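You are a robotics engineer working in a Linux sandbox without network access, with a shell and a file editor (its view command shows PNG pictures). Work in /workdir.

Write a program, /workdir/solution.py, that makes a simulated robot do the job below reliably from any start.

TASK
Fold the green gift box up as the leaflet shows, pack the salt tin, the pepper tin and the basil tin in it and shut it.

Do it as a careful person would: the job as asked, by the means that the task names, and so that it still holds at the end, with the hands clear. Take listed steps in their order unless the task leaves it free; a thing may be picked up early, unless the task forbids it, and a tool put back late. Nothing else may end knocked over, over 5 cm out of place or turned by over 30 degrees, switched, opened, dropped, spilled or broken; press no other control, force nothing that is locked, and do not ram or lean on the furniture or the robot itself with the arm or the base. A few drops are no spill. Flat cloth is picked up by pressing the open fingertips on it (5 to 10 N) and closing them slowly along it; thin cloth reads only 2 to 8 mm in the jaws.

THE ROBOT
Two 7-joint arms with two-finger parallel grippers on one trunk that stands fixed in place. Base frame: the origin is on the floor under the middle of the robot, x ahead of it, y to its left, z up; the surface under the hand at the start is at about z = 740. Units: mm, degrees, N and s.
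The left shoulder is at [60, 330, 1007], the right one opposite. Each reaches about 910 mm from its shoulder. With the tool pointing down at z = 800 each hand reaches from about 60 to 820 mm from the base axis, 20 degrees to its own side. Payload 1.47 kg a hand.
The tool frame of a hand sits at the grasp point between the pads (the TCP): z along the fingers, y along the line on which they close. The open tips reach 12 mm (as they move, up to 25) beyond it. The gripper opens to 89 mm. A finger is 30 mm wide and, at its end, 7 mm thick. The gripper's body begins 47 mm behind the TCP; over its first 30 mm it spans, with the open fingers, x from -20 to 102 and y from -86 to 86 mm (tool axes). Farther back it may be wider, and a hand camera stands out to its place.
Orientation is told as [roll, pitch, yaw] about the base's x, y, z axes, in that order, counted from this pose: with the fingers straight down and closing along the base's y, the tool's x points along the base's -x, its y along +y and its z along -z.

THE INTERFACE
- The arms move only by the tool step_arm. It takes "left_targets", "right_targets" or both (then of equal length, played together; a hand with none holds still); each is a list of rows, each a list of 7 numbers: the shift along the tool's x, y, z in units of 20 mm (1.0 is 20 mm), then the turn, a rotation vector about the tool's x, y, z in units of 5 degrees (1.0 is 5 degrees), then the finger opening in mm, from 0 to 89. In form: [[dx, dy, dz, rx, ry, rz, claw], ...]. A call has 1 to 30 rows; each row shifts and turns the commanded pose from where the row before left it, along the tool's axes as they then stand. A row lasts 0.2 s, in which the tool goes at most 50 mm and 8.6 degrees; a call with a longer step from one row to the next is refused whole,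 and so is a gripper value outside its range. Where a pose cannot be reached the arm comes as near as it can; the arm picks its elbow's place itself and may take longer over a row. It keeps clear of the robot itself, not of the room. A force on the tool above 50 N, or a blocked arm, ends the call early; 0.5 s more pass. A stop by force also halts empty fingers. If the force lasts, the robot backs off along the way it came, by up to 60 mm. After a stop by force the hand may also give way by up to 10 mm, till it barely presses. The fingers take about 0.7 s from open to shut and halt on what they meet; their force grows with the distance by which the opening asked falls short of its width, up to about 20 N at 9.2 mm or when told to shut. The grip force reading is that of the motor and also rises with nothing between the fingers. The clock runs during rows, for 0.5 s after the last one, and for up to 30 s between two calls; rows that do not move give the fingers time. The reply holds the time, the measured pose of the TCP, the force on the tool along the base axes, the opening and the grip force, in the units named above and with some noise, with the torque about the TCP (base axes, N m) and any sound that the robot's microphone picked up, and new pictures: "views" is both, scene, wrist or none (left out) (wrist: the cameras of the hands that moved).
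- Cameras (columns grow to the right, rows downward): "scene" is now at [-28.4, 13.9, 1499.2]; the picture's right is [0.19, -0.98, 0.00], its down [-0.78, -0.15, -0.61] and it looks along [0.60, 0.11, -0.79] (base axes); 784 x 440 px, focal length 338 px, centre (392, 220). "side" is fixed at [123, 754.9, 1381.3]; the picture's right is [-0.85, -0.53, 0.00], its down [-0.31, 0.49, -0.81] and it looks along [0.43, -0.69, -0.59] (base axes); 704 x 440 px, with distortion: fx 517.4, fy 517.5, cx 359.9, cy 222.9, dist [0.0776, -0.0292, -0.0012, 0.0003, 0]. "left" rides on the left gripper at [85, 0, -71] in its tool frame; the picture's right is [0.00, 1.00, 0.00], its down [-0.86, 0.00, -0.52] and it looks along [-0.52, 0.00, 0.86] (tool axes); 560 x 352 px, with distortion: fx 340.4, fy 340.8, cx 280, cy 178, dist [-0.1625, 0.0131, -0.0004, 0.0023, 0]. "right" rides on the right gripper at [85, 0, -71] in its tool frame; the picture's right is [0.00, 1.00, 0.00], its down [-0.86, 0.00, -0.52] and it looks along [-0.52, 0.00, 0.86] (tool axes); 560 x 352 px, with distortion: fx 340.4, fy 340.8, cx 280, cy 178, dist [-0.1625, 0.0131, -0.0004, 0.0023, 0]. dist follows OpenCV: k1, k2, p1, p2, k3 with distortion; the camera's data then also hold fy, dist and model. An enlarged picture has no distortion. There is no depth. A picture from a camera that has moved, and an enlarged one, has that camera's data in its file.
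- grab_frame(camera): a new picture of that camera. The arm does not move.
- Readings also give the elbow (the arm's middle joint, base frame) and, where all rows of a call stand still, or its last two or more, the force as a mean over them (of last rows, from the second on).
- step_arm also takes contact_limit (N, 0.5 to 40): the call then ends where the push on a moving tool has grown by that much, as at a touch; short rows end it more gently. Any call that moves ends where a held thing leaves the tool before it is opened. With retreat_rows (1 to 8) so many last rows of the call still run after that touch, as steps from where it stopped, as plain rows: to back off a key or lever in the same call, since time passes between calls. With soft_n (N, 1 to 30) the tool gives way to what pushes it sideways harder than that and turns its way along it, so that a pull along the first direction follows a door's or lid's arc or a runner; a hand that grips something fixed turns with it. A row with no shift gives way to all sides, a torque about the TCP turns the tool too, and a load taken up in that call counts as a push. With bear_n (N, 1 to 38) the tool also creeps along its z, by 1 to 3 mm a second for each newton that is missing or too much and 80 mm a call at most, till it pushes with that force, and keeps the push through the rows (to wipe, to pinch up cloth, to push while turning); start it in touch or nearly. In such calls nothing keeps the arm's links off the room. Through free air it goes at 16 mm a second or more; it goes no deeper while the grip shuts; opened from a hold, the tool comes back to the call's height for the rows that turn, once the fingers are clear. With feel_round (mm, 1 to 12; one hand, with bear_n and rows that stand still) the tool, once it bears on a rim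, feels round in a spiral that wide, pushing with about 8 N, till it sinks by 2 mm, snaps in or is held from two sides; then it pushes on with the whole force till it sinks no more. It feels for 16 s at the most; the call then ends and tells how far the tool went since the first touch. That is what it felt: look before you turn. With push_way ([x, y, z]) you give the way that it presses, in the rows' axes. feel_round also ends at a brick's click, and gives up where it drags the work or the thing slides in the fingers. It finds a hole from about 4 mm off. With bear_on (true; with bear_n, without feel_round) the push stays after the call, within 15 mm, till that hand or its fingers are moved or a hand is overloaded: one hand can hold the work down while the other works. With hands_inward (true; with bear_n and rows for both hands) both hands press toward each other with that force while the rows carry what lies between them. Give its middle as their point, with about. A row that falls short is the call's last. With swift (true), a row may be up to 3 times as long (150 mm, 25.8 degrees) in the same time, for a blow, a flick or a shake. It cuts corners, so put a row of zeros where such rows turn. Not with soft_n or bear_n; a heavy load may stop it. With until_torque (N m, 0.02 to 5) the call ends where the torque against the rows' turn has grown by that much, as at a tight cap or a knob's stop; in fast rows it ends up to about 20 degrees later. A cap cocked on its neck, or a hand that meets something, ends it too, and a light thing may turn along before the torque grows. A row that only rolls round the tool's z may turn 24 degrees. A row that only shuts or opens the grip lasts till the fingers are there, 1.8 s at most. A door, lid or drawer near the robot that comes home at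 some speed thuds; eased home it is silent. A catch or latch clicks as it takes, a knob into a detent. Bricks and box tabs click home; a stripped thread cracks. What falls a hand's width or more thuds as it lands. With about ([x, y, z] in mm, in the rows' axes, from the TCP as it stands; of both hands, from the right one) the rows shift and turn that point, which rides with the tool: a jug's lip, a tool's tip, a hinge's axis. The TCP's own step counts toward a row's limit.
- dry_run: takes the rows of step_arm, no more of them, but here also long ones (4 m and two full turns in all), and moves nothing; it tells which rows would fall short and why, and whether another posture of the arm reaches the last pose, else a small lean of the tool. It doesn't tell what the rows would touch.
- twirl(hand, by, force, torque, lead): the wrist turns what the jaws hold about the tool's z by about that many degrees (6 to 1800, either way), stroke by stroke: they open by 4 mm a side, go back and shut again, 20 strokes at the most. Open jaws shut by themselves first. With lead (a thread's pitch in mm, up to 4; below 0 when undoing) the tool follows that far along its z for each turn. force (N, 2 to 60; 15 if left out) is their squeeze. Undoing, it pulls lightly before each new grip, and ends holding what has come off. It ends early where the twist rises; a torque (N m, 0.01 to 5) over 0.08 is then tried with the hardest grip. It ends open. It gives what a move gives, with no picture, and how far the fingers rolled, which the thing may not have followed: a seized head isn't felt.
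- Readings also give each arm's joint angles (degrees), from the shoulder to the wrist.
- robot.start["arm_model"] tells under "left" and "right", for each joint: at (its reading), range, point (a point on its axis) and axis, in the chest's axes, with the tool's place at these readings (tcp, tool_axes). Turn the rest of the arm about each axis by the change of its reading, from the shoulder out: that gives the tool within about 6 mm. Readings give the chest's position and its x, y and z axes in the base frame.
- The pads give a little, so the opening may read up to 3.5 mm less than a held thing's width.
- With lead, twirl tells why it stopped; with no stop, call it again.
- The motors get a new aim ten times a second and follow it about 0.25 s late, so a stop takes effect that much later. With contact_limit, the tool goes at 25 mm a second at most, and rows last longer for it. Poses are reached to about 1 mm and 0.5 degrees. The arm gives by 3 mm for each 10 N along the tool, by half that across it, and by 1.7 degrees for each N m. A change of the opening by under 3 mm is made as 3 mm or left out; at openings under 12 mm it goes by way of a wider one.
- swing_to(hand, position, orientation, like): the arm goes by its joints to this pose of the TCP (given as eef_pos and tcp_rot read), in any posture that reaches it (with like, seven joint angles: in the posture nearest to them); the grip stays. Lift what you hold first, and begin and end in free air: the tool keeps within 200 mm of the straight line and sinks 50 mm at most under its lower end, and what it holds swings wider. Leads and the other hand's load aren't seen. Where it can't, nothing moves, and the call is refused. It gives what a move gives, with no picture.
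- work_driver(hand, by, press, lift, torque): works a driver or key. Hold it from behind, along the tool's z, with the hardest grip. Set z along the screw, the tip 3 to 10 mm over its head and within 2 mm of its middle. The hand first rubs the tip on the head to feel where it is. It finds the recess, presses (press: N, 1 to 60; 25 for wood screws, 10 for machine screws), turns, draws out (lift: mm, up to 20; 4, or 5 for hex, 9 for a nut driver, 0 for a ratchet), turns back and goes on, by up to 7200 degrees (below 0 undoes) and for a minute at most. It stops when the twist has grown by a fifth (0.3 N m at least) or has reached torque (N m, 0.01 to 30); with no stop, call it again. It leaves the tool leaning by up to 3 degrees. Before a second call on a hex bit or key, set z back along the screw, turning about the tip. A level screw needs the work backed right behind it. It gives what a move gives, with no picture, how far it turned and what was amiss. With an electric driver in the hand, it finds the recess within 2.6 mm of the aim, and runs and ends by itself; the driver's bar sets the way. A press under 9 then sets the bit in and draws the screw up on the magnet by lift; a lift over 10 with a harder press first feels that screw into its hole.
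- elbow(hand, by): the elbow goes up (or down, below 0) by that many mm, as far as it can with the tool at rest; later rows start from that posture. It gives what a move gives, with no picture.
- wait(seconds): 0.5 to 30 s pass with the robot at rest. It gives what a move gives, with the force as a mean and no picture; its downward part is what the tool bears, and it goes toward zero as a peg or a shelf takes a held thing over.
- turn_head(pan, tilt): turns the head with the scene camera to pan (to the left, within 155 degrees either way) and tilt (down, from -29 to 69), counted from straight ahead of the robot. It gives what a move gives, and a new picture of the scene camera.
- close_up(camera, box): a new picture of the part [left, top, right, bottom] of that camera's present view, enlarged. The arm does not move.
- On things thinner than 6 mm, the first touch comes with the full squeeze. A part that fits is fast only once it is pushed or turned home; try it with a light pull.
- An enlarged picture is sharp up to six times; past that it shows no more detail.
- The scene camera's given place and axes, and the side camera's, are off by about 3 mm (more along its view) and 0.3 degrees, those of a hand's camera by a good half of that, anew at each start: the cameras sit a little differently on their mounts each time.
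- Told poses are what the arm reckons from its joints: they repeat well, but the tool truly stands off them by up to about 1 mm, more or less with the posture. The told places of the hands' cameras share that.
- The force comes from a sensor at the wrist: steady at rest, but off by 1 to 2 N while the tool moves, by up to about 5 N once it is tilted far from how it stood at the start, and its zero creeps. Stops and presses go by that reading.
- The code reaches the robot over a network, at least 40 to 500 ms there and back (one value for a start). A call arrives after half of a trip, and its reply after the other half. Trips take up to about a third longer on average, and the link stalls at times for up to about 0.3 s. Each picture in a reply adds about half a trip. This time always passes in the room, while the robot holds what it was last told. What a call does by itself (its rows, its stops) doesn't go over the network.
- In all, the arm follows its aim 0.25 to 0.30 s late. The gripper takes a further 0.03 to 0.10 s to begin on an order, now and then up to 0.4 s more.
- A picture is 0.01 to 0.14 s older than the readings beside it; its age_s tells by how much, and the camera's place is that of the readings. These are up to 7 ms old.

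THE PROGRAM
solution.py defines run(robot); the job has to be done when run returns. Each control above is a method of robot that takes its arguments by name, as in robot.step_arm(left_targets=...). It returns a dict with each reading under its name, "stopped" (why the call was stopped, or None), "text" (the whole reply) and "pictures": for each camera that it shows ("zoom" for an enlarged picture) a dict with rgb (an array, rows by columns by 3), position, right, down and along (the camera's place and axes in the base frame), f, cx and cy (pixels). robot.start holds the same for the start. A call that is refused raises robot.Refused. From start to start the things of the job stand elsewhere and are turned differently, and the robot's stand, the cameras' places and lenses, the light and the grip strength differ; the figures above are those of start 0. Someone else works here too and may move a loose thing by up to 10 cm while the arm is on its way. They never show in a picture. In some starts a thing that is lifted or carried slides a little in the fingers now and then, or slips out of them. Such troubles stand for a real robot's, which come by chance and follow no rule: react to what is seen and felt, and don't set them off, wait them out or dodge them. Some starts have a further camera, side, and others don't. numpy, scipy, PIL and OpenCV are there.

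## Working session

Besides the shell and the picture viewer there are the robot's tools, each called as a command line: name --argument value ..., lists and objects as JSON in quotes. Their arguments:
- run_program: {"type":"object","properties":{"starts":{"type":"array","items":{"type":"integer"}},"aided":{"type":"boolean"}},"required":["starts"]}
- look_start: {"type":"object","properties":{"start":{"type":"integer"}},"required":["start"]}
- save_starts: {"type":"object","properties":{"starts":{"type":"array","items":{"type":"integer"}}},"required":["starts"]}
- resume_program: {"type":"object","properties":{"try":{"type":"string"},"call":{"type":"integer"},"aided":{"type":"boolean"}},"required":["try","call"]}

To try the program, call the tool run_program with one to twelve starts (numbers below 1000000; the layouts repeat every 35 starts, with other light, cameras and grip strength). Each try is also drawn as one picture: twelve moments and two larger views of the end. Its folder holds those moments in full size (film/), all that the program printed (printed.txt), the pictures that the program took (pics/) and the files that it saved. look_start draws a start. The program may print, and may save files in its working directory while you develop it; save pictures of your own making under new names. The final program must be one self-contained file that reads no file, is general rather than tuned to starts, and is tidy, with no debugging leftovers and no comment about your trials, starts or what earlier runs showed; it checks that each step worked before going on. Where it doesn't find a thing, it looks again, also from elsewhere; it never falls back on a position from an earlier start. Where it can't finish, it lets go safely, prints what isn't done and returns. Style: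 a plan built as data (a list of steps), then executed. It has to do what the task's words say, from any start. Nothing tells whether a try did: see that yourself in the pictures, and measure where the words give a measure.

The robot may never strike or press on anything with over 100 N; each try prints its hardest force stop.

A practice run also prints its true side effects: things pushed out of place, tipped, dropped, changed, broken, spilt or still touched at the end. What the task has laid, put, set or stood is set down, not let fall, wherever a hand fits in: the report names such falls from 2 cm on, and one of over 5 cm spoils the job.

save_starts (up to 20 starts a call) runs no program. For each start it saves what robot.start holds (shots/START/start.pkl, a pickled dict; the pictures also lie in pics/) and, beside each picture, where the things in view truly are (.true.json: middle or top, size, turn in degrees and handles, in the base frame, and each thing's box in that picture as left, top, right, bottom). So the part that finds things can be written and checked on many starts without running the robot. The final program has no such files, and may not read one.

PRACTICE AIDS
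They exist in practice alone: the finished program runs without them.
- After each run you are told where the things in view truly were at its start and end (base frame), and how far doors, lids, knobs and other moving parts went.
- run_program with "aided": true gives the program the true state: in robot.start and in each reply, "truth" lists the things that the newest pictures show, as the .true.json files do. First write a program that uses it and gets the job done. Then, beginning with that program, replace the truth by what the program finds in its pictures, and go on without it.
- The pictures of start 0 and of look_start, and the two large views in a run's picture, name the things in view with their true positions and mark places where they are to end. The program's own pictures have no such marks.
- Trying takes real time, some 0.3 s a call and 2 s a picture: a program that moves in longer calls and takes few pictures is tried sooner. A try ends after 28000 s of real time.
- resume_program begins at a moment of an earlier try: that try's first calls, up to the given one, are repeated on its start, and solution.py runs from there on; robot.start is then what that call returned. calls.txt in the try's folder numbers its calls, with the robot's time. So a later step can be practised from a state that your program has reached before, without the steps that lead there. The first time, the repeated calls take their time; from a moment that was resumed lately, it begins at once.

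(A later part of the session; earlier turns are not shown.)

```bash
cd /workdir; ls; ls dev; ls runs | tail -8; cat dev/lib0.py; cat dev/lib1.py
```

```text
dev
pics
runs
shots
solution.py
start0
e1.py
e10.py
e11.py
e12.py
e13.py
e14.py
e15.py
e16.py
e17.py
e18.py
e19.py
e2.py
e20.py
e21.py
e3.py
e4.py
e5.py
e6.py
e7.py
e8.py
e9.py
geo.py
kin.py
lib0.py
lib1.py
mont.py
off.py
s_back.py
s_ears.py
s_edge.py
s_front.py
s_shift.py
s_side.py
t1.py
t2.py
t3.py
t4.py
t5.py
util.py
031_start2
032_start2
033_start2
034_start2
035_start2
036_start2
037_start2
038_start2
import numpy as np, time, pickle
from scipy.spatial.transform import Rotation as Rot
R0=np.diag([-1.,1.,-1.])
def rpy(r,p,y): return Rot.from_euler('xyz',[r,p,y],degrees=True).as_matrix()@R0
def to_rpy(R): return Rot.from_matrix(R@R0.T).as_euler('xyz',degrees=True)
def rot(axis,deg):
    a=np.asarray(axis,float); return Rot.from_rotvec(a/np.linalg.norm(a)*np.radians(deg)).as_matrix()
def V(*a): return np.array(a,float)
X,Y,Z=np.eye(3)
class Bot:
    def __init__(s,robot):
        s.r=robot; s.last=dict(robot.start); s.gap={h:float(np.clip(robot.start[h+'_finger_gap'],0,89)) for h in('left','right')}
        s.truth={}; s.note(robot.start); s.n=0; s.cmd={h:s.pose(h) for h in ('left','right')}; s.cams=dict(robot.start.get('pictures') or {})
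    def note(s,rep):
        s.last.update(rep)
        for t in (rep.get('truth') or []): s.truth[t['name'].replace('green gift box ','').replace('green gift box','box')]=t
        return rep
    def call(s,name,**k):
        s.n+=1
        rep=s.note(getattr(s.r,name)(**k))
        s.cams.update({c:v for c,v in (rep.get('pictures') or {}).items() if c!='zoom'})
        if name in('swing_to',): s.cmd[k['hand']]=(np.array(k['position']),rpy(*k['orientation']))
        return rep
    def sync(s,h):
        p,R=s.pose(h); f=R.T@s.force(h)
        s.cmd[h]=(p-R@(f*V(.15,.15,.3)),R)
    def pose(s,h): return np.array(s.last[h+'_eef_pos'],float), rpy(*s.last[h+'_tcp_rot'])
    def force(s,h): return np.array(s.last[h+'_wrist_force'],float)
    def rows(s,start,poses):
        p,R=start; out=[]
        for q,Q,g in poses:
            out.append([*(R.T@(q-p)/20),*(np.degrees(Rot.from_matrix(R.T@Q).as_rotvec())/5),float(g)]); p,R=q,Q
        return [[float(v) for v in r] for r in out]
    def line(s,a,b,step=40,turn=8,n=None):
        (p,R,g),(q,Q,g2)=a,b
        rv=Rot.from_matrix(R.T@Q).as_rotvec()
        n=n or max(1,int(np.ceil(max(np.linalg.norm(q-p)/step,np.degrees(np.linalg.norm(rv))/turn))))
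        return [(p+(q-p)*i/n,R@Rot.from_rotvec(rv*i/n).as_matrix(),g2) for i in range(1,n+1)]
    def path(s,h,way,step=40,turn=8):
        cur=(*s.cmd[h],s.gap[h]); out=[]
        for w in way:
            w=(cur[0] if w[0] is None else np.array(w[0],float), cur[1] if len(w)<2 or w[1] is None else w[1], cur[2] if len(w)<3 or w[2] is None else w[2])
            out+=s.line(cur,w,step,turn); cur=w
        return out
    def play(s,paths,**k):
        n=max(len(p) for p in paths.values())
        paths={h:p+[p[-1]]*(n-len(p)) for h,p in paths.items()}
        for i in range(0,n,30):
            args={h+'_targets':s.rows(s.cmd[h],p[i:i+30]) for h,p in paths.items()}
            kk=dict(k)
            if i+30<n: kk.pop('views',None)
            rep=s.call('step_arm',**args,**kk)
            for h,p in paths.items(): s.gap[h]=p[i:i+30][-1][2]
            for h,p in paths.items(): s.cmd[h]=p[i:i+30][-1][:2]
            short=[l for l in rep['text'].split('\n') if 'out of reach' in l or 'short' in l]
            if rep['stopped'] or short or 'bear_n' in k or 'soft_n' in k:
                for h in paths: s.sync(h)
            if short: print('   SHORT',[l[:10]+l[l.find('(row'):] for l in short]); s.shorts=getattr(s,'shorts',0)+1
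            if getattr(s,'shorts',0)>3: raise RuntimeError('short')
            if rep['stopped'] and 'as much as was asked' not in rep['stopped'] and 'held thing' not in rep['stopped']: raise RuntimeError(rep['stopped'])
            for l in rep['text'].split('\n'):
                if 'sound' in l or 'click' in l or 'heard' in l: print('   ',l)
            if rep['stopped'] or short: break
        return rep
    def go(s,h,*way,step=40,turn=8,**k): return s.play({h:s.path(h,way,step,turn)},**k)
    def show(s,h,tag=''):
        L=s.last; print(f"[{s.n}] t={L['time_s']} {tag} {h} p={L[h+'_eef_pos']} r={L[h+'_tcp_rot']} F={L[h+'_wrist_force']} gap={L[h+'_finger_gap']} gf={L[h+'_gripper_force']} q={L[h+'_joint angles']}")
    def angles(s):
        return {k:t['now'] for k,t in s.truth.items() if 'now' in t}
def project(cam,P):
    d=np.asarray(P,float)-cam['position']
    x,y,z=d@cam['right'],d@cam['down'],d@cam['along']; x,y=x/z,y/z
    k1,k2,p1,p2,k3=cam['dist'] if 'dist' in cam else (0,0,0,0,0)
    r2=x*x+y*y; f=1+k1*r2+k2*r2**2+k3*r2**3
    return np.stack([cam['f']*(x*f+2*p1*x*y+p2*(r2+2*x*x))+cam['cx'],cam.get('fy',cam['f'])*(y*f+p1*(r2+2*y*y)+2*p2*x*y)+cam['cy']],-1)
def zoom(b,camera,P,half):
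    if camera not in b.cams: b.call('grab_frame',camera=camera)
    cam=b.cams[camera]
    u,v=project(cam,P); H,W=cam['rgb'].shape[:2]; r=half*cam['f']/np.linalg.norm(np.asarray(P)-cam['position'])
    box=[max(0,u-r*W/H),max(0,v-r),min(W,u+r*W/H),min(H,v+r)]
    return b.call('close_up',camera=camera,box=[int(x) for x in box])['pictures']['zoom']
def ext(g): return float(np.interp(g,[0,10,20,40,60,75,89],[24.6,25.2,25.3,24.2,21.3,17.6,12.3]))
def frame(z,x):
    z=np.asarray(z,float)/np.linalg.norm(z); x=np.asarray(x,float); x=x-z*(x@z); x/=np.linalg.norm(x); return np.c_[x,np.cross(z,x),z]
def boxframe(b):
    t=b.truth['box']; return V(t['centre'][0],t['centre'][1],740),rot(Z,t['yaw'])
def tcp(point,R,g=0,dx=0,dy=0): return np.asarray(point,float)-R@V(dx,dy,ext(g))
def ang(b): return ' '.join(f"{''.join(w[0] for w in k.split())}={v:.0f}" for k,v in sorted(b.angles().items()))+f" box={b.truth['box']['centre']},{b.truth['box']['yaw']},{b.truth['box']['tilt']}"
def swing(b,h,p,R,like=None):
    k={} if like is None else {'like':[float(x) for x in like]}
    return b.call('swing_to',hand=h,position=[float(x) for x in p],orientation=to_rpy(R).tolist(),**k)
def still(b,h,n=3,**k): return b.go(h,*[(None,)]*n,**k)

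def nz(b): return ' '.join(f"{''.join(w[0] for w in k.split())}={v:.0f}" for k,v in sorted(b.angles().items()) if abs(v)>=1.5)+" @%d,%d,%d,%d"%(*b.truth['box']['centre'][:2],b.truth['box']['yaw'],b.truth['box']['tilt'])
def rep1(b,h,c,B,tag=''):
    p,R=b.pose(h); t=(p+R@V(0,0,ext(b.gap[h]))-c)@B
    print(f"[{b.n}] {tag} tip={np.round(t,1).tolist()} err={np.round((p-b.cmd[h][0])@B,1).tolist()} F={np.round(b.force(h)@B,1).tolist()} g={b.last[h+'_finger_gap']} | {nz(b)}")
SIDE={'left':-1,'right':1}; OTHER={'left':'right','right':'left'}
def both(b,wl,wr,step=40,turn=8,**k):
    return b.play({'left':b.path('left',wl,step,turn),'right':b.path('right',wr,step,turn)},**k)
def sind(a): return np.sin(np.radians(a))
def cosd(a): return np.cos(np.radians(a))
def tand(a): return np.tan(np.radians(a))
class Fr:
    """box frame mirrored for one hand: u grows toward that hand's side"""
    def __init__(s,b,h,cB=None):
        s.b=b; s.h=h; s.c,s.B=cB or boxframe(b); s.M=s.B@np.diag([SIDE[h],1,1])
    def P(s,u,v,z): return s.c+s.M@V(u,v,z)
    def D(s,u,v,z): return s.M@V(u,v,z)
    def R(s,turn=0,out=0,back=0):
        z=-V(tand(out),tand(back),1); z/=np.linalg.norm(z)
        ax=np.cross(-Z,z); L=np.eye(3) if np.linalg.norm(ax)<1e-6 else rot(ax,np.degrees(np.arcsin(np.linalg.norm(ax))))
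        return frame(s.M@z,s.M@L@V(-sind(turn),-cosd(turn),0))
    def at(s,p,R,g=0,n=None):
        """pose with the fingertip's middle (or its outermost point along n) at p"""
        off=V(0,0,ext(g))
        if n is not None:
            d=R.T@(s.M@np.asarray(n,float)); d/=np.linalg.norm(d)
            hx=np.clip(d[0]*8,-1,1); hy=np.clip(d[1]*8,-1,1)
            off=off+V(15.5*hx,(g/2+6)*hy,0)
        return (s.P(*p)-R@off,R,g)
    def tip(s):
        p,R=s.b.pose(s.h); return np.linalg.inv(s.M)@(p+R@V(0,0,ext(s.b.gap[s.h]))-s.c)
    def F(s): return np.linalg.inv(s.M)@s.b.force(s.h)
    def log(s,tag=''):
        print(f"[{s.b.n}] {tag} {s.h[0]} tip={np.round(s.tip()).astype(int).tolist()} F={np.round(s.F(),1).tolist()} g={s.b.last[s.h+'_finger_gap']:.0f} o={np.linalg.norm(s.b.force(OTHER[s.h])):.0f}|{nz(s.b)}")
def up(b,h,z,g=None):
    p,R=b.cmd[h]
    if p[2]<740+z: b.go(h,(V(p[0],p[1],740+z),R,g))
def park(b,h,z=270):
    up(b,h,z); b.go(h,(V(430,-SIDE[h]*330,740+z),rpy(0,0,-SIDE[h]*20)))
def over(b,h,pose,z,rise=0):
    p,R,g=pose; c=b.cmd[h][0]; zz=max(740+z,p[2])
    b.go(h,(V(c[0],c[1],max(c[2],zz)),),(V(p[0],p[1],zz),R,g),(p+Z*rise,R,g))
def hold(b,h,p,R,z=100,n=30,g=0):
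    f=Fr(b,h); pose=f.at(p,R,g,n=(0,0,-1))
    over(b,h,pose,z,10); b.go(h,(pose[0]-Z*8,),contact_limit=3)
    b.go(h,(None,),(None,),bear_n=n,bear_on=True,push_way=[float(x) for x in R.T@-Z])
def unhold(b,h):
    b.go(h,(b.pose(h)[0]+Z*1,),step=3); b.go(h,(b.cmd[h][0]+Z*20,))
def snap(b,cam='side',P=(0,0,50),half=150):
    c,B=boxframe(b); b.call('grab_frame',camera=cam); zoom(b,cam,c+B@V(*P),half)
def lift2(b,f,Rf,edge,n,hinge,pre,angles,travel=14,verbose=True):
    h=f.h; n=V(*n); edge=V(*edge)
    T=lambda p,a=0: f.at(p,Rf(a),0,n=n)
    over(b,h,T(edge-n*8),90,10); still(b,h,2); F0=f.F()
    b.go(h,(T(edge-n*8-Z*8)[0],),contact_limit=2)
    z0=(b.cmd[h][0]-T(edge)[0])[2]-1.5
    b.go(h,(T(edge-n*3+Z*z0)[0],)); 
    for s in np.arange(0,travel,1.5):
        b.go(h,(T(edge+n*s+Z*z0)[0],))
        F=f.F()-F0
        if -F@n-.5*F[2]>pre: break
    f.log(f'pre {s} {np.round(F0,1)}')
    hp,out=V(*hinge[0]),V(*hinge[1]); r=(edge-hp)@out
    for a in angles:
        d=-out*cosd(a)-Z*sind(a); m=n+out*(-(n@out))+d*(-(n@out))
        b.go(h,T(edge+m*s+out*r*(cosd(a)-1)+Z*(z0+1.2+r*sind(a)),a),step=20)
        fa=-(f.F()-F0)@m
        if verbose: f.log(f'a{a} s{s:.1f} fa{fa:.1f}')
        s+=np.clip((pre-fa)/2,-1,2)
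REST_Q=[105,-45,-95,130,-45,65,-90]
def rest(b,h,z=280):
    up(b,h,z); p=V(440,-SIDE[h]*340,740+z); R=rpy(0,0,-SIDE[h]*50)
    b.go(h,(p,R)); swing(b,h,p,R,REST_Q); 
def qs(b,h): print('     q',np.round(b.last[h+'_joint angles']).astype(int).tolist())
```

```bash
cd /workdir; cat dev/s_shift.py dev/s_edge.py dev/s_back.py dev/s_ears.py dev/s_side.py dev/e21.py; cat dev/geo.py dev/off.py
```

```text
def shift(b,goal,yaw1):
    for it in range(4):
        b.call('grab_frame',camera='scene')
        c,B=boxframe(b); yaw=b.truth['box']['yaw']; d=(yaw1-yaw+180)%360-180
        if abs(d)<3 and np.linalg.norm(c-goal)<8: break
        best=None
        for sv in(1,-1):
            a=(yaw+sv*24+90+90)%180-90
            dd=np.clip(a+d,-65,65)-a
            sc=abs(d-dd)+max(0,abs(a)-65)*5+abs(a)*.01
            if best is None or sc<best[0]: best=(sc,sv,dd)
        _,sv,d=best
        m=c+B@V(0,60,0); m1=goal+rot(Z,yaw1)@V(0,60,0)
        Rs={'left':rpy(0,0,20),'right':rpy(0,0,-20)}
        sg=1 if (B@V(134,55*sv,0))[1]>0 else -1
        def spot(h,t):
            s=sg if h=='left' else -sg
            Bt=rot(Z,yaw+d*t); ct=m+(m1-m)*t-Bt@V(0,60,0); L=Bt.T@Rs[h]
            return ct+Bt@V(s*(134.5+2+16*abs(L[0,0])+6*abs(L[0,1])),s*sv*(55+2+16*abs(L[1,0])+6*abs(L[1,1])),0)
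        both(b,*[[(tcp(spot(h,0)+Z*80,Rs[h]),Rs[h],0),(tcp(spot(h,0)+Z*10,Rs[h]),)] for h in Rs])
        z={}
        for h in Rs:
            b.go(h,(tcp(spot(h,0)-Z*5,Rs[h]),),contact_limit=2); z[h]=b.cmd[h][0][2]-.8
        n=int(max(abs(d)/4,np.linalg.norm(m-m1)/12))+2
        b.play({h:[(V(*tcp(spot(h,t),Rs[h])[:2],z[h]),Rs[h],0) for t in np.linspace(0,1,n)] for h in Rs})

        both(b,*[[(b.cmd[h][0]+Z*80,)] for h in Rs]); print(nz(b))
def probe_edge(b):
    P=[]
    for h in('left','right'):
        y=-SIDE[h]*200; R=rpy(0,0,-SIDE[h]*20)
        b.go(h,(V(250,y,900),R,0)); b.go(h,(tcp(V(250,y,728),R),R,0))
        b.go(h,(tcp(V(420,y,728),R),R,0),contact_limit=2,step=10)
        p=b.pose(h)[0]; P.append(V(p[0]+16*cosd(20)+6*sind(20),p[1]))
        b.go(h,(p-X*15,),(p-X*15+Z*120,))
    print('edge',P); return P
def front_edge(b,h='right',tops=(150,153)):
    o=OTHER[h]; g=Fr(b,o)
    hold(b,o,(15,25,2.6),g.R(90,20,25),n=22); g.log('hold')
    f=Fr(b,h); L=35
    def E(a,d=22):
        return f.at((35,-54-62.5*cosd(a)-1.3*sind(a)+d*sind(L),1.3+62.5*sind(a)-1.3*cosd(a)-d*cosd(L)),f.R(90,12,-L),n=(0,cosd(L),sind(L)))
    def A(a):
        r=np.interp(a,[55,90],[40,50]); l=np.interp(a,[55,110],[L,17])
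        return f.at((35,-54-r*cosd(a)-1.3*sind(a),1.3+r*sind(a)-1.3*cosd(a)),f.R(90,12,-l),n=(0,1,0))
    p,R,_=E(0); s=(p+f.D(0,-22,-4),R,0)
    over(b,h,s,100); b.go(h,(p+f.D(0,0,-4),),step=10); f.log('under')
    b.go(h,*[E(a) for a in (0,8,16,24)],step=10); f.log()
    b.go(h,*[E(a) for a in (32,40,48,55)],step=10); f.log()
    lo=60
    for top in tops:
        b.go(h,*[A(a) for a in np.r_[np.arange(lo,top,10),top,top]],step=12); f.log(f'top {top}')
        b.go(h,*[A(a) for a in np.r_[np.arange(top,65,-15),65]],step=20); f.log()
    park(b,h,150); unhold(b,o)
def rolled(cB,h,deg,pivot=135):
    """the box frame rolled about a line on hand h's side"""
    c,B=cB; Q=rot(B@Y,SIDE[h]*deg); P=c+B@V(SIDE[h]*pivot,0,0); return (P+Q@(c-P),Q@B)
def front_grip(g,W=80,u=45,r=32,gap=0):
    e=V(0,-cosd(W),sind(W)); return g.at(V(u,-54,1.3)+e*r,g.R(90,0,W-90),gap)
def grasp_front(b,o,W,cB=None):
    g=Fr(b,o,cB)
    over(b,o,front_grip(g,W,r=85,gap=40),130); b.go(o,front_grip(g,W,gap=40),step=20)
    b.go(o,front_grip(g,W),(None,),(None,)); g.log('grasp')
def lid_grip(f,hinge,th,u=88,gap=0):
    l=V(0,cosd(th),sind(th))
    return f.at(V(u,*hinge)+l*55,frame(f.D(-1,0,0),f.D(*l)),gap)
def wing_grip(f,a,lead=0,u=88,gap=0,dr=0):
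    return lid_grip(f,(54+(63+dr)*cosd(a),1.3+(63+dr)*sind(a)),a+lead,u,gap)
def back(b,h='right',goal=None):
    o=OTHER[h]; cB=boxframe(b); W=min(90,b.angles()['front wall']-2)
    grasp_front(b,o,W)
    cB=(V(490,0,740),rot(Z,-90))
    b.go(o,front_grip(Fr(b,o,(cB[0]+Z*1,cB[1])),W),step=20)
    fr=Fr(b,h,rolled(cB,o,28))
    over(b,h,wing_grip(fr,0,u=175,gap=60),200)
    b.go(o,*[front_grip(Fr(b,o,rolled(cB,o,d)),W) for d in (4,8,12,16,20,24,28)],views='scene'); qs(b,o)
    b.go(h,wing_grip(fr,0,gap=60),step=20); b.go(h,wing_grip(fr,0),(None,),(None,)); fr.log('wing'); qs(b,h)
    def two(steps):
        P={h:[],o:[]}
        for d,hinge,th in steps:
            k=rolled(cB,o,d); P[h].append(lid_grip(Fr(b,h,k),hinge,th)); P[o].append(front_grip(Fr(b,o,k),W))
        b.play({x:b.path(x,P[x],step=40,turn=8) for x in P}); Fr(b,h,cB).log(str(np.round([d,*hinge,th])))
    plate=lambda p:(-54+171*cosd(p),1.3+171*sind(p))
    two([(28-22*t,plate(16.4*t),28*t) for t in np.linspace(.15,1,7)])
    for v,th in ((104,31),(98,36),(94,44),(91,52)): two([(6,(v,49.6),th)])
    arc=lambda a,dv=0:(54+63*cosd(a)+dv,1.3+64*sind(a))
    two([(max(0,6-(a-50)/4),arc(a,-3),a+8) for a in range(56,81,6)])
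    two([(0,arc(a,-2),a+8) for a in range(86,105,6)])
    g=Fr(b,o,cB); f=Fr(b,h,cB)
    b.go(o,front_grip(g,W,gap=30),(None,),(None,)); b.go(o,front_grip(g,W,r=80,gap=30),(b.cmd[o][0]+g.D(200,-60,90),)); f.log('alone')
    b.go(h,*[wing_grip(f,a,np.interp(a,[104,140],[8,4])) for a in np.r_[np.arange(110,142,6),142]]); f.log('top'); qs(b,h)
    b.call('wait',seconds=20); f.log('dwell')
    b.go(h,*[wing_grip(f,a,4) for a in np.r_[np.arange(142,92,-7),92]])
    b.go(h,wing_grip(f,90,4,gap=70),(None,),(None,),(None,)); f.log('open')
    b.go(h,wing_grip(f,90,4,u=175,gap=70),views='scene'); f.log('off')
def fix_grip(g,W=90,r=34,gap=0):
    e=V(0,-cosd(W),sind(W)); n=V(0,sind(W),cosd(W))
    z=-(e*cosd(30)+X*sind(30)); R=frame(g.D(*z),g.D(-1,0,0))
    p=V(35,-54,1.3)+e*34+(r-34)*-z
    return g.at(p,R,gap)
def fixture(b,o,cB=None):
    g=Fr(b,o,cB); W=min(90,b.angles().get('front wall',78)+4)
    over(b,o,fix_grip(g,W,r=95,gap=36),140); b.go(o,fix_grip(g,W,gap=36),step=20)
    b.go(o,fix_grip(g,W),(None,),(None,)); b.go(o,fix_grip(g,90)); g.log('fix')
def unfix(b,o,cB):
    g=Fr(b,o,cB); b.go(o,fix_grip(g,gap=30),(None,),(None,)); b.go(o,fix_grip(g,r=110,gap=30))
def ear_pose(f,sv,W,a):
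    e=V(0,sv*cosd(W),sind(W)); n=V(0,-sv*sind(W),cosd(W))
    d=X*cosd(a)+n*sind(a); m=-X*sind(a)+n*cosd(a)
    if sv<0: R=f.R(90,8,np.interp(a,[0,90,130],[-12,0,8])); r=36
    else: R=f.R(30,np.interp(a,[20,50],[50,35]),-22); r=36
    p=V(85,sv*54,1.3)+e*20+d*r-m*1.3; p[2]=20
    return f.at(p,R,n=m)
def ear(b,h,cB,sv,W,top=158):
    f=Fr(b,h,cB); A=lambda a: ear_pose(f,sv,W,a)
    lo=-48 if sv<0 else -25; s=A(lo)
    if sv<0: over(b,h,s,130)
    else:
        over(b,h,(s[0]+f.D(60,0,30),s[1],0),170); b.go(h,s)
    qs(b,h)
    b.go(h,*[A(a) for a in np.r_[np.arange(lo,top,12),top]],step=12); b.call('wait',seconds=8); f.log(f'top {top}'); qs(b,h)
    b.go(h,*[A(a) for a in np.r_[np.arange(top,75,-15),75]],step=15); f.log()
    b.go(h,(b.cmd[h][0]+f.D(30,0,0),),(b.cmd[h][0]+f.D(80,0,90),))
def nudge(b,h,cB):
    f=Fr(b,h,cB); R=f.R(90,15,0)
    over(b,h,f.at((20,150,190),R),290); b.go(h,f.at((20,25,190),R),step=15); f.log('nudge'); b.go(h,f.at((20,80,190),R),step=10); up(b,h,290); f.log()
def side(b,h,cB):
    o=OTHER[h]; f=Fr(b,h,cB); H=V(88.3,0,1.3)
    def finger(P,n,lean,gap):
        """the upper finger's leading tip corner at P"""
        R=f.R(0,lean,0); up=V(-cosd(lean),0,sind(lean))
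        off=gap/2+(6.5 if up@n>0 else 0)
        return f.at(P-up*off,R,gap)
    def lift(a,d=27):
        e=V(cosd(a),0,sind(a)); n=V(-sind(a),0,cosd(a))
        if a<45: return finger(H+e*131-n*1.3-V(sind(45),0,cosd(45))*d,n,45,0)
        return finger(H+e*(131-d)-n*1.3,n,np.interp(a,[45,80],[45,60]),0)
    def vee(phi,r=35):
        a2=90+phi/2; a3=90+phi
        e=V(cosd(a3),0,sind(a3)); n=V(-sind(a3),0,cosd(a3))
        P=H+Z*63+V(cosd(a2),0,sind(a2))*6.9+e*r-n*1.3
        lean=min(60,90-phi/2)
        gap=(89.6-P[0])/cosd(lean) if phi>=60 else 70
        return finger(P,n,lean,gap)
    s=lift(15); over(b,h,(s[0]+f.D(50,0,0),s[1],0),140)
    tilt=lambda dd: b.go(o,*[fix_grip(Fr(b,o,rolled(cB,o,d,89))) for d in dd])
    tilt((3,6,9,12)); f.log('tilt')
    b.go(h,s,step=15); tilt((8,4,0)); f.log('under')
    b.go(h,*[lift(a) for a in range(20,51,5)]); f.log()
    b.go(h,*[lift(a) for a in range(55,91,5)]); f.log()
    for pp in ((0,0,0,10,20,30),(40,50,60),(70,80,90),(100,110,120),(130,140,150),(156,162,168),(172,176,180)):
        b.go(h,*[vee(p) for p in pp],step=10); f.log(str(pp[-1]))
    b.call('grab_frame',camera=o)
    b.go(h,(None,None,0),(None,),(None,)); f.log('pinch')
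    b.go(h,(None,None,30),(None,),(None,)); f.log('open')
    b.go(h,(b.cmd[h][0]+Z*80,)); b.go(h,(b.cmd[h][0]+f.D(150,0,0),)); f.log('off')
def run(robot):
    b=Bot(robot); b.gap={'left':0,'right':0}; h='left'; b.call('grab_frame',camera='scene'); cB=boxframe(b); f=Fr(b,h,cB); f.log()
    R=f.R(0,0,0)
    for z in (30,25,21,17,13,9):
        b.go(h,f.at((84.5,0,z),R,0),(None,),(None,),step=2); f.log(); 
        if f.F()[2]>38: break
    b.go(h,(None,None,30),(None,),(None,)); f.log('open')
    b.go(h,(b.cmd[h][0]+Z*80,)); f.log()
import cv2
def mir(p): return [(-u,v) for u,v in p[::-1]]
def sym(p): return p+mir(p)
# name: (parent, hinge point, hinge axis, outline)
PAN={'base':(None,None,None,sym([(88,-54),(88,54)])),
 'fw':('base',(0,-54),(-1,0),sym([(85,-116.5),(85,-54)])),
 'bw':('base',(0,54),(1,0),sym([(85,54),(85,117)])),
 'l':('bw',(0,117),(1,0),sym([(77,117),(77,222)])),
 'tf':('l',(0,222),(1,0),sym([(72,222),(72,258),(66,272),(52,278)]))}
for k,s in(('r',1),('l',-1)):
    M=lambda p:[(s*u,v) for u,v in p]
    PAN[k+'fe']=('fw',(85*s,0),(0,-s),M([(85,-56.5),(134.5,-56.5),(134.5,-98.5),(109,-112.5),(85,-114)]))
    PAN[k+'be']=('bw',(85*s,0),(0,-s),M([(85,56.5),(134.5,56.5),(134.5,98.5),(109,112.5),(85,114)]))
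    PAN[k+'ow']=('base',(88.3*s,0),(0,-s),M([(88.3,-55),(151.3,-55),(151.3,55),(88.3,55)]))
    PAN[k+'wt']=(k+'ow',(151.3*s,0),(0,-s),M([(151.3,-55),(158.2,-55),(158.2,55),(151.3,55)]))
    PAN[k+'iw']=(k+'wt',(158.2*s,0),(0,-s),M([(158.2,-51),(219.5,-48),(219.5,48),(158.2,51)]))
    PAN[k+'lw']=('l',(77*s,0),(0,-s),M([(77,120),(88,122),(100,129),(112,140),(130,164),(130,196),(77,215)]))
def fill(poly,d=3):
    P=np.array(poly,np.float32); lo,hi=P.min(0),P.max(0)
    G=[(u,v) for u in np.arange(lo[0],hi[0],d) for v in np.arange(lo[1],hi[1],d) if cv2.pointPolygonTest(P,(float(u),float(v)),False)>=0]
    for a,b in zip(P,np.roll(P,1,0)): G+=list(np.linspace(a,b,int(np.linalg.norm(b-a)/d)+2))
    return np.c_[np.array(G),np.full(len(G),1.3)]
PTS={k:fill(v[3]) for k,v in PAN.items()}
def place(A):
    T={}
    for k,(par,hp,ax,_) in PAN.items():
        if par is None: T[k]=(np.eye(3),np.zeros(3)); continue
        Q=rot([*ax,0],A.get(k,0)); p=V(*hp,1.3); R,t=T[par]; T[k]=(R@Q,R@(p-Q@p)+t)
    return T
def parts(g):
    e=24.6-ext(g); w=g/2; B={}
    for s in(1,-1):
        y=lambda a,b:tuple(sorted((s*a,s*b)))
        B['tip%d'%s]=((-16,16),y(w,w+6.5),(e,e+40)); B['kn%d'%s]=((-16,16),y(w+2,w+17),(e+40,e+55)); B['link%d'%s]=((-12,12),y(w*.5+5,50+.4*g),(55,78))
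    B.update(body=((-22,22),(-52,52),(72,105)),body2=((-37,37),(-52,52),(105,175)),cam=((68,102),(-17,17),(78,112)),brk=((22,85),(-8,8),(100,125)),bump=((-55,-20),(-25,25),(105,145)),wrist=((-45,45),(-45,45),(175,300)))
    return B
def clear(pose,cB,A,skip=()):
    p,R,g=pose; c,B=cB; T=place(A); out=[]
    for k,(Q,t) in T.items():
        L=((PTS[k]@Q.T+t)@B.T+c-p)@R; L[:,2]=24.6-L[:,2]
        for n,bx in parts(g).items():
            if (k,n[:3]) in skip or k in skip: continue
            bx=np.array(bx); d=np.maximum(bx[:,0]-L,L-bx[:,1]); d=np.linalg.norm(np.maximum(d,0),axis=1)+np.minimum(d.max(1),0)
            out.append((round(float(d.min())-1.3),k,n))
    for n,bx in parts(g).items():
        C=np.array([(x,y,24.6-s) for x in bx[0] for y in bx[1] for s in bx[2]]); out.append((round((C@R.T+p)[:,2].min()-740),'table',n))
    return sorted(out)
import glob
for f in ['lib0','lib1','kin']: exec(open(f'/workdir/dev/{f}.py').read())
for f in sorted(glob.glob('/workdir/dev/s_*.py')): exec(open(f).read())
S=pickle.load(open('/workdir/shots/2/start.pkl','rb'))
K={h:Kin(S['arm_model'][h],S['chest position']) for h in('left','right')}
def sols(h,pose,n=40,seed=0):
    rng=np.random.default_rng(seed); k=K[h]; out=[]
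    for i in range(n):
        q0=k.at+rng.normal(size=7)*V(60,30,60,20,60,30,90)
        q,e=k.ik(pose[0],pose[1],np.clip(q0,k.rng[:,0]+5,k.rng[:,1]-5))
        if e<.5: out.append(q)
    return out
def elbow(h,q): return K[h].fk(q)[2][3]
exec(open('/workdir/dev/geo.py').read())
```

View /workdir/pics/leaf.png

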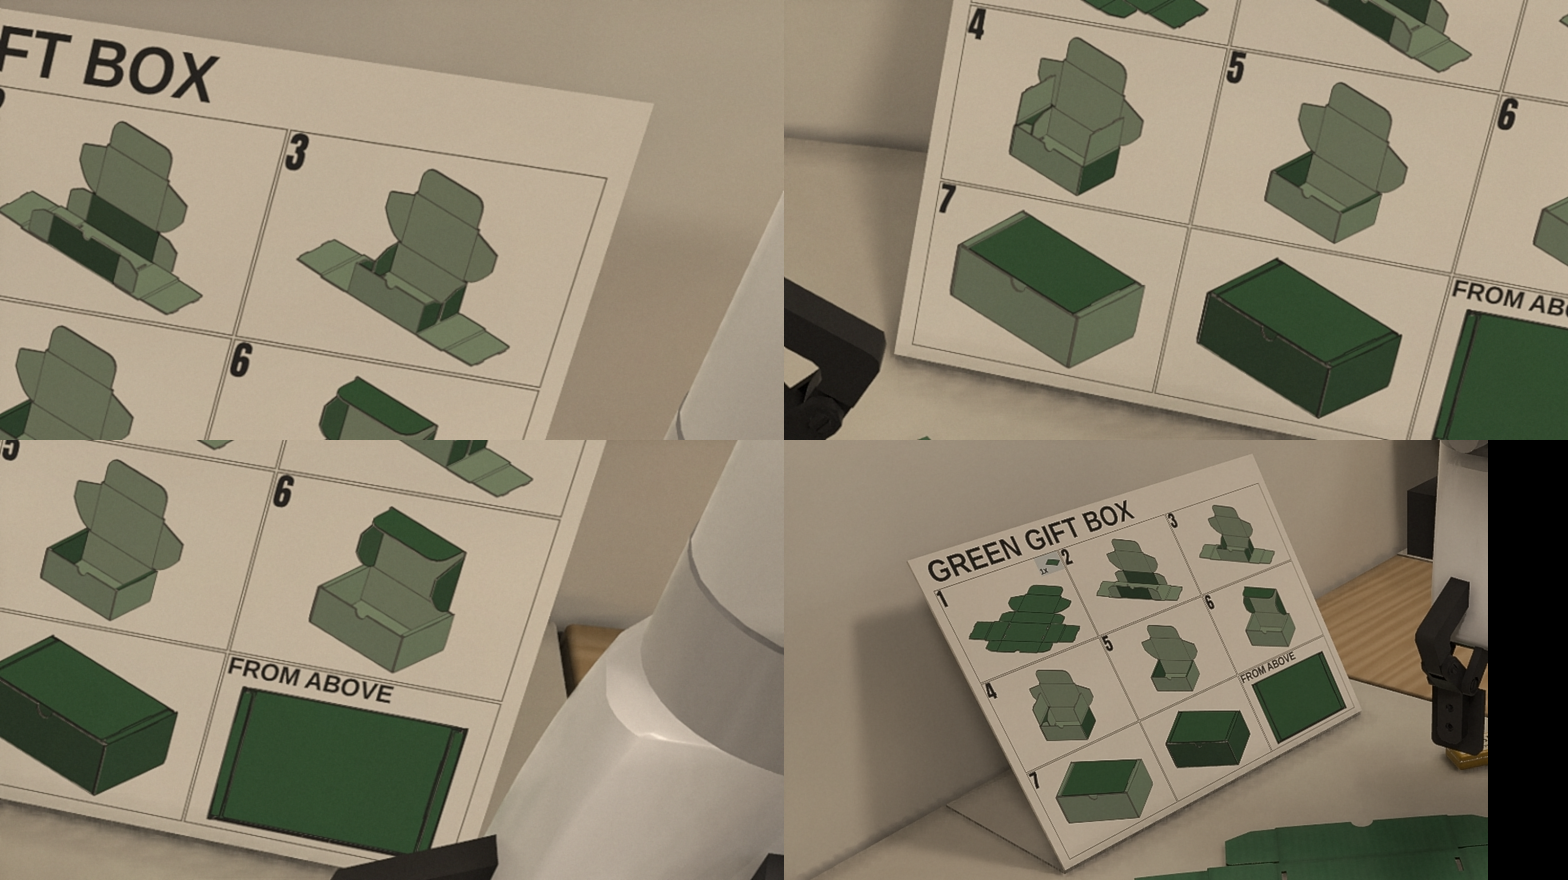

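```bash
cd /workdir; cat runs/036_start2/printed.txt | tail -22; echo; cat runs/037_start2/printed.txt; echo; cat runs/038_start2/printed.txt; sed -n '118,140p' runs/036_start2/calls.txt | cut -c1-150; cat dev/e19.py dev/e20.py
```

```text
[53] 60 l tip=[74, 0, 59] F=[2.5, 0.3, 0.8] g=70 o=4|bw=78 fw=90 lbe=93 lfe=95 liw=13 low=91 lwt=40 l=8 rbe=89 rfe=98 @484,-3,-88,0
[54] 90 l tip=[70, 0, 51] F=[0.9, 0.0, 2.4] g=58 o=1|bw=78 fw=90 lbe=95 lfe=94 liw=16 low=90 lwt=66 l=8 rbe=89 rfe=98 @484,-2,-88,0
[55] 120 l tip=[71, 0, 42] F=[-0.2, -0.3, 2.7] g=44 o=1|bw=79 fw=90 lbe=97 lfe=94 liw=44 low=90 lwt=72 l=8 rbe=89 rfe=98 @484,-2,-88,0
[56] 150 l tip=[77, 0, 34] F=[-0.1, -1.1, 2.1] g=24 o=2|bw=79 fw=90 lbe=93 lfe=94 liw=86 low=90 lwt=67 l=8 rbe=89 rfe=98 @484,-2,-88,0
Traceback (most recent call last):
  File "solution.py", line 364, in run
    side(b,'left',cB)
    ~~~~^^^^^^^^^^^^^
  File "solution.py", line 352, in side
    b.go(h,*[vee(p) for p in pp],step=10); f.log(str(pp[-1]))
    ~~~~^^^^^^^^^^^^^^^^^^^^^^^^^^^^^^^^^
  File "solution.py", line 65, in go
    def go(s,h,*way,step=40,turn=8,**k): return s.play({h:s.path(h,way,step,turn)},**k)
                                                ~~~~~~^^^^^^^^^^^^^^^^^^^^^^^^^^^^^^^^^
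  File "solution.py", line 60, in play
    if rep['stopped'] and 'as much as was asked' not in rep['stopped']: raise RuntimeError(rep['stopped'])
                                                                        ^^^^^^^^^^^^^^^^^^^^^^^^^^^^^^^^^^
RuntimeError: stopped in row 3 (left hand): the held thing left the tool; the commanded pose is now the measured one

[1]  l tip=[82, -1, 30] F=[-1.7, -0.9, 0.0] g=17 o=1|bw=79 fw=90 lbe=89 lfe=90 liw=105 low=89 lwt=62 l=8 rbe=89 rfe=98 @484,-1,-88,0
[2]  l tip=[82, 0, 35] F=[2.3, -1.1, -1.8] g=14 o=3|bw=80 fw=91 lbe=90 lfe=90 liw=117 low=90 lwt=54 l=8 rbe=89 rfe=98 @485,-1,-88,1
[3]  l tip=[83, 1, 35] F=[2.8, -0.7, -2.0] g=11 o=4|bw=80 fw=91 lbe=90 lfe=90 liw=121 low=90 lwt=56 l=8 rbe=89 rfe=98 @485,-2,-88,1
[4]  l tip=[84, 0, 35] F=[2.7, -0.7, -2.4] g=9 o=4|bw=80 fw=91 lbe=90 lfe=90 liw=121 low=90 lwt=58 l=8 rbe=89 rfe=98 @485,-2,-88,1
[5]  l tip=[85, 0, 35] F=[2.0, -1.0, -1.9] g=9 o=3|bw=80 fw=91 lbe=90 lfe=90 liw=120 low=90 lwt=59 l=8 rbe=89 rfe=98 @484,-1,-88,1
[8] down l tip=[84, 1, 34] F=[3.5, -2.2, 6.6] g=9 o=3|bw=80 fw=91 lbe=90 lfe=90 liw=120 low=90 lwt=60 l=8 rbe=89 rfe=98 @484,-2,-89,0
[9] down l tip=[84, 1, 32] F=[6.6, -3.7, 15.6] g=9 o=3|bw=80 fw=91 lbe=90 lfe=90 liw=119 low=90 lwt=61 l=8 rbe=89 rfe=98 @484,-2,-89,0
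[10] open l tip=[84, 1, 32] F=[-1.6, -0.1, -0.3] g=30 o=2|bw=80 fw=90 lbe=89 lfe=90 liw=104 low=89 lwt=54 l=8 rbe=89 rfe=98 @483,0,-88,0
[11]  l tip=[84, 1, 104] F=[0.2, -0.3, -0.5] g=30 o=1|bw=80 fw=90 lbe=88 lfe=90 liw=71 low=52 lwt=37 l=8 rbe=89 rfe=98 @484,-1,-88,0

[1]  l tip=[84, 0, 35] F=[2.0, -1.0, -1.9] g=9 o=3|bw=80 fw=91 lfe=90 liw=120 low=90 lwt=59 l=8 rbe=89 rfe=98 @484,-1,-88,1
[2]  l tip=[84, 1, 34] F=[3.1, -1.8, 6.5] g=9 o=3|bw=80 fw=91 lfe=90 liw=120 low=90 lwt=60 l=8 rbe=89 rfe=98 @484,-2,-89,1
[3]  l tip=[84, 1, 33] F=[5.6, -4.5, 14.5] g=10 o=3|bw=80 fw=91 lfe=90 liw=119 low=90 lwt=60 l=8 rbe=89 rfe=98 @484,-2,-89,0
[4]  l tip=[84, 2, 30] F=[6.8, -3.4, 17.7] g=9 o=3|bw=80 fw=90 lfe=90 liw=119 low=90 lwt=61 l=8 rbe=89 rfe=98 @484,-2,-89,0
[5]  l tip=[83, 2, 30] F=[10.5, -6.7, 27.7] g=9 o=4|bw=80 fw=90 lfe=90 liw=119 low=90 lwt=61 l=8 rbe=89 rfe=98 @484,-2,-89,0
[6]  l tip=[83, 2, 30] F=[13.2, -9.1, 35.5] g=9 o=4|bw=81 fw=90 lfe=90 liw=118 low=90 lwt=61 l=8 rbe=89 rfe=98 @484,-2,-88,0
[7]  l tip=[83, 3, 27] F=[13.3, -7.9, 35.8] g=9 o=4|bw=81 fw=90 lfe=90 liw=117 low=90 lwt=62 l=8 rbe=89 rfe=98 @485,-3,-88,0
[8] open l tip=[84, 2, 26] F=[-1.4, 0.2, -0.4] g=30 o=1|bw=81 fw=90 lfe=90 liw=106 low=89 lwt=56 l=8 rbe=89 rfe=98 @483,0,-88,0
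[9]  l tip=[84, 0, 90] F=[-0.2, -0.6, -0.5] g=30 o=1|bw=80 fw=90 lfe=90 liw=71 low=52 lwt=37 l=8 rbe=89 rfe=98 @484,-1,-88,0
118 297.9 s wait
119 300.2 s step_arm
120 302.5 s step_arm
121 306.6 s step_arm
122 309.3 s step_arm
123 311.2 s step_arm
124 312.3 s step_arm
125 315.2 s step_arm
126 316.4 s swing_to
127 319.7 s step_arm
128 321.3 s step_arm
129 322.8 s step_arm
130 324.1 s step_arm
131 326.2 s step_arm
132 329.3 s step_arm
133 331.9 s step_arm
134 333.2 s step_arm
135 334.5 s step_arm
136 336.4 s step_arm
137 337.7 s step_arm
138 340.1 s step_arm
def run(robot):
    b=Bot(robot); b.call('grab_frame',camera='scene'); cB=boxframe(b); W=b.angles().get('back wall',80)
    for h in ('right','left'):
        o=OTHER[h]
        fixture(b,o,cB); ear(b,h,cB,1,W); ear(b,h,cB,-1,90); W-=8
        if h=='right': rest(b,h); unfix(b,o,cB); rest(b,o)
    nudge(b,'left',cB); rest(b,'left')
    side(b,'left',cB)
    snap(b,'scene',(0,0,50),150)
def run(robot):
    b=Bot(robot); b.gap['right']=0; h='left'; b.call('grab_frame',camera='scene'); cB=boxframe(b); f=Fr(b,h,cB); f.log()
    R=f.R(0,0,0)
    for u,g in ((81,14),(82,10),(83,6),(84,0)):
        b.go(h,f.at((u,0,36),R,g),(None,),(None,),step=5); f.log(); 
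    b.call('grab_frame',camera='right'); zoom(b,'right',f.P(80,0,35),60)
    b.go(h,f.at((84,0,30),R,0),(None,),(None,),step=2); f.log('down')
    b.go(h,f.at((84,0,24),R,0),(None,),(None,),step=2); f.log('down')
    b.go(h,(None,None,30),(None,),(None,)); f.log('open')
    b.go(h,(b.cmd[h][0]+Z*80,)); f.log()
```

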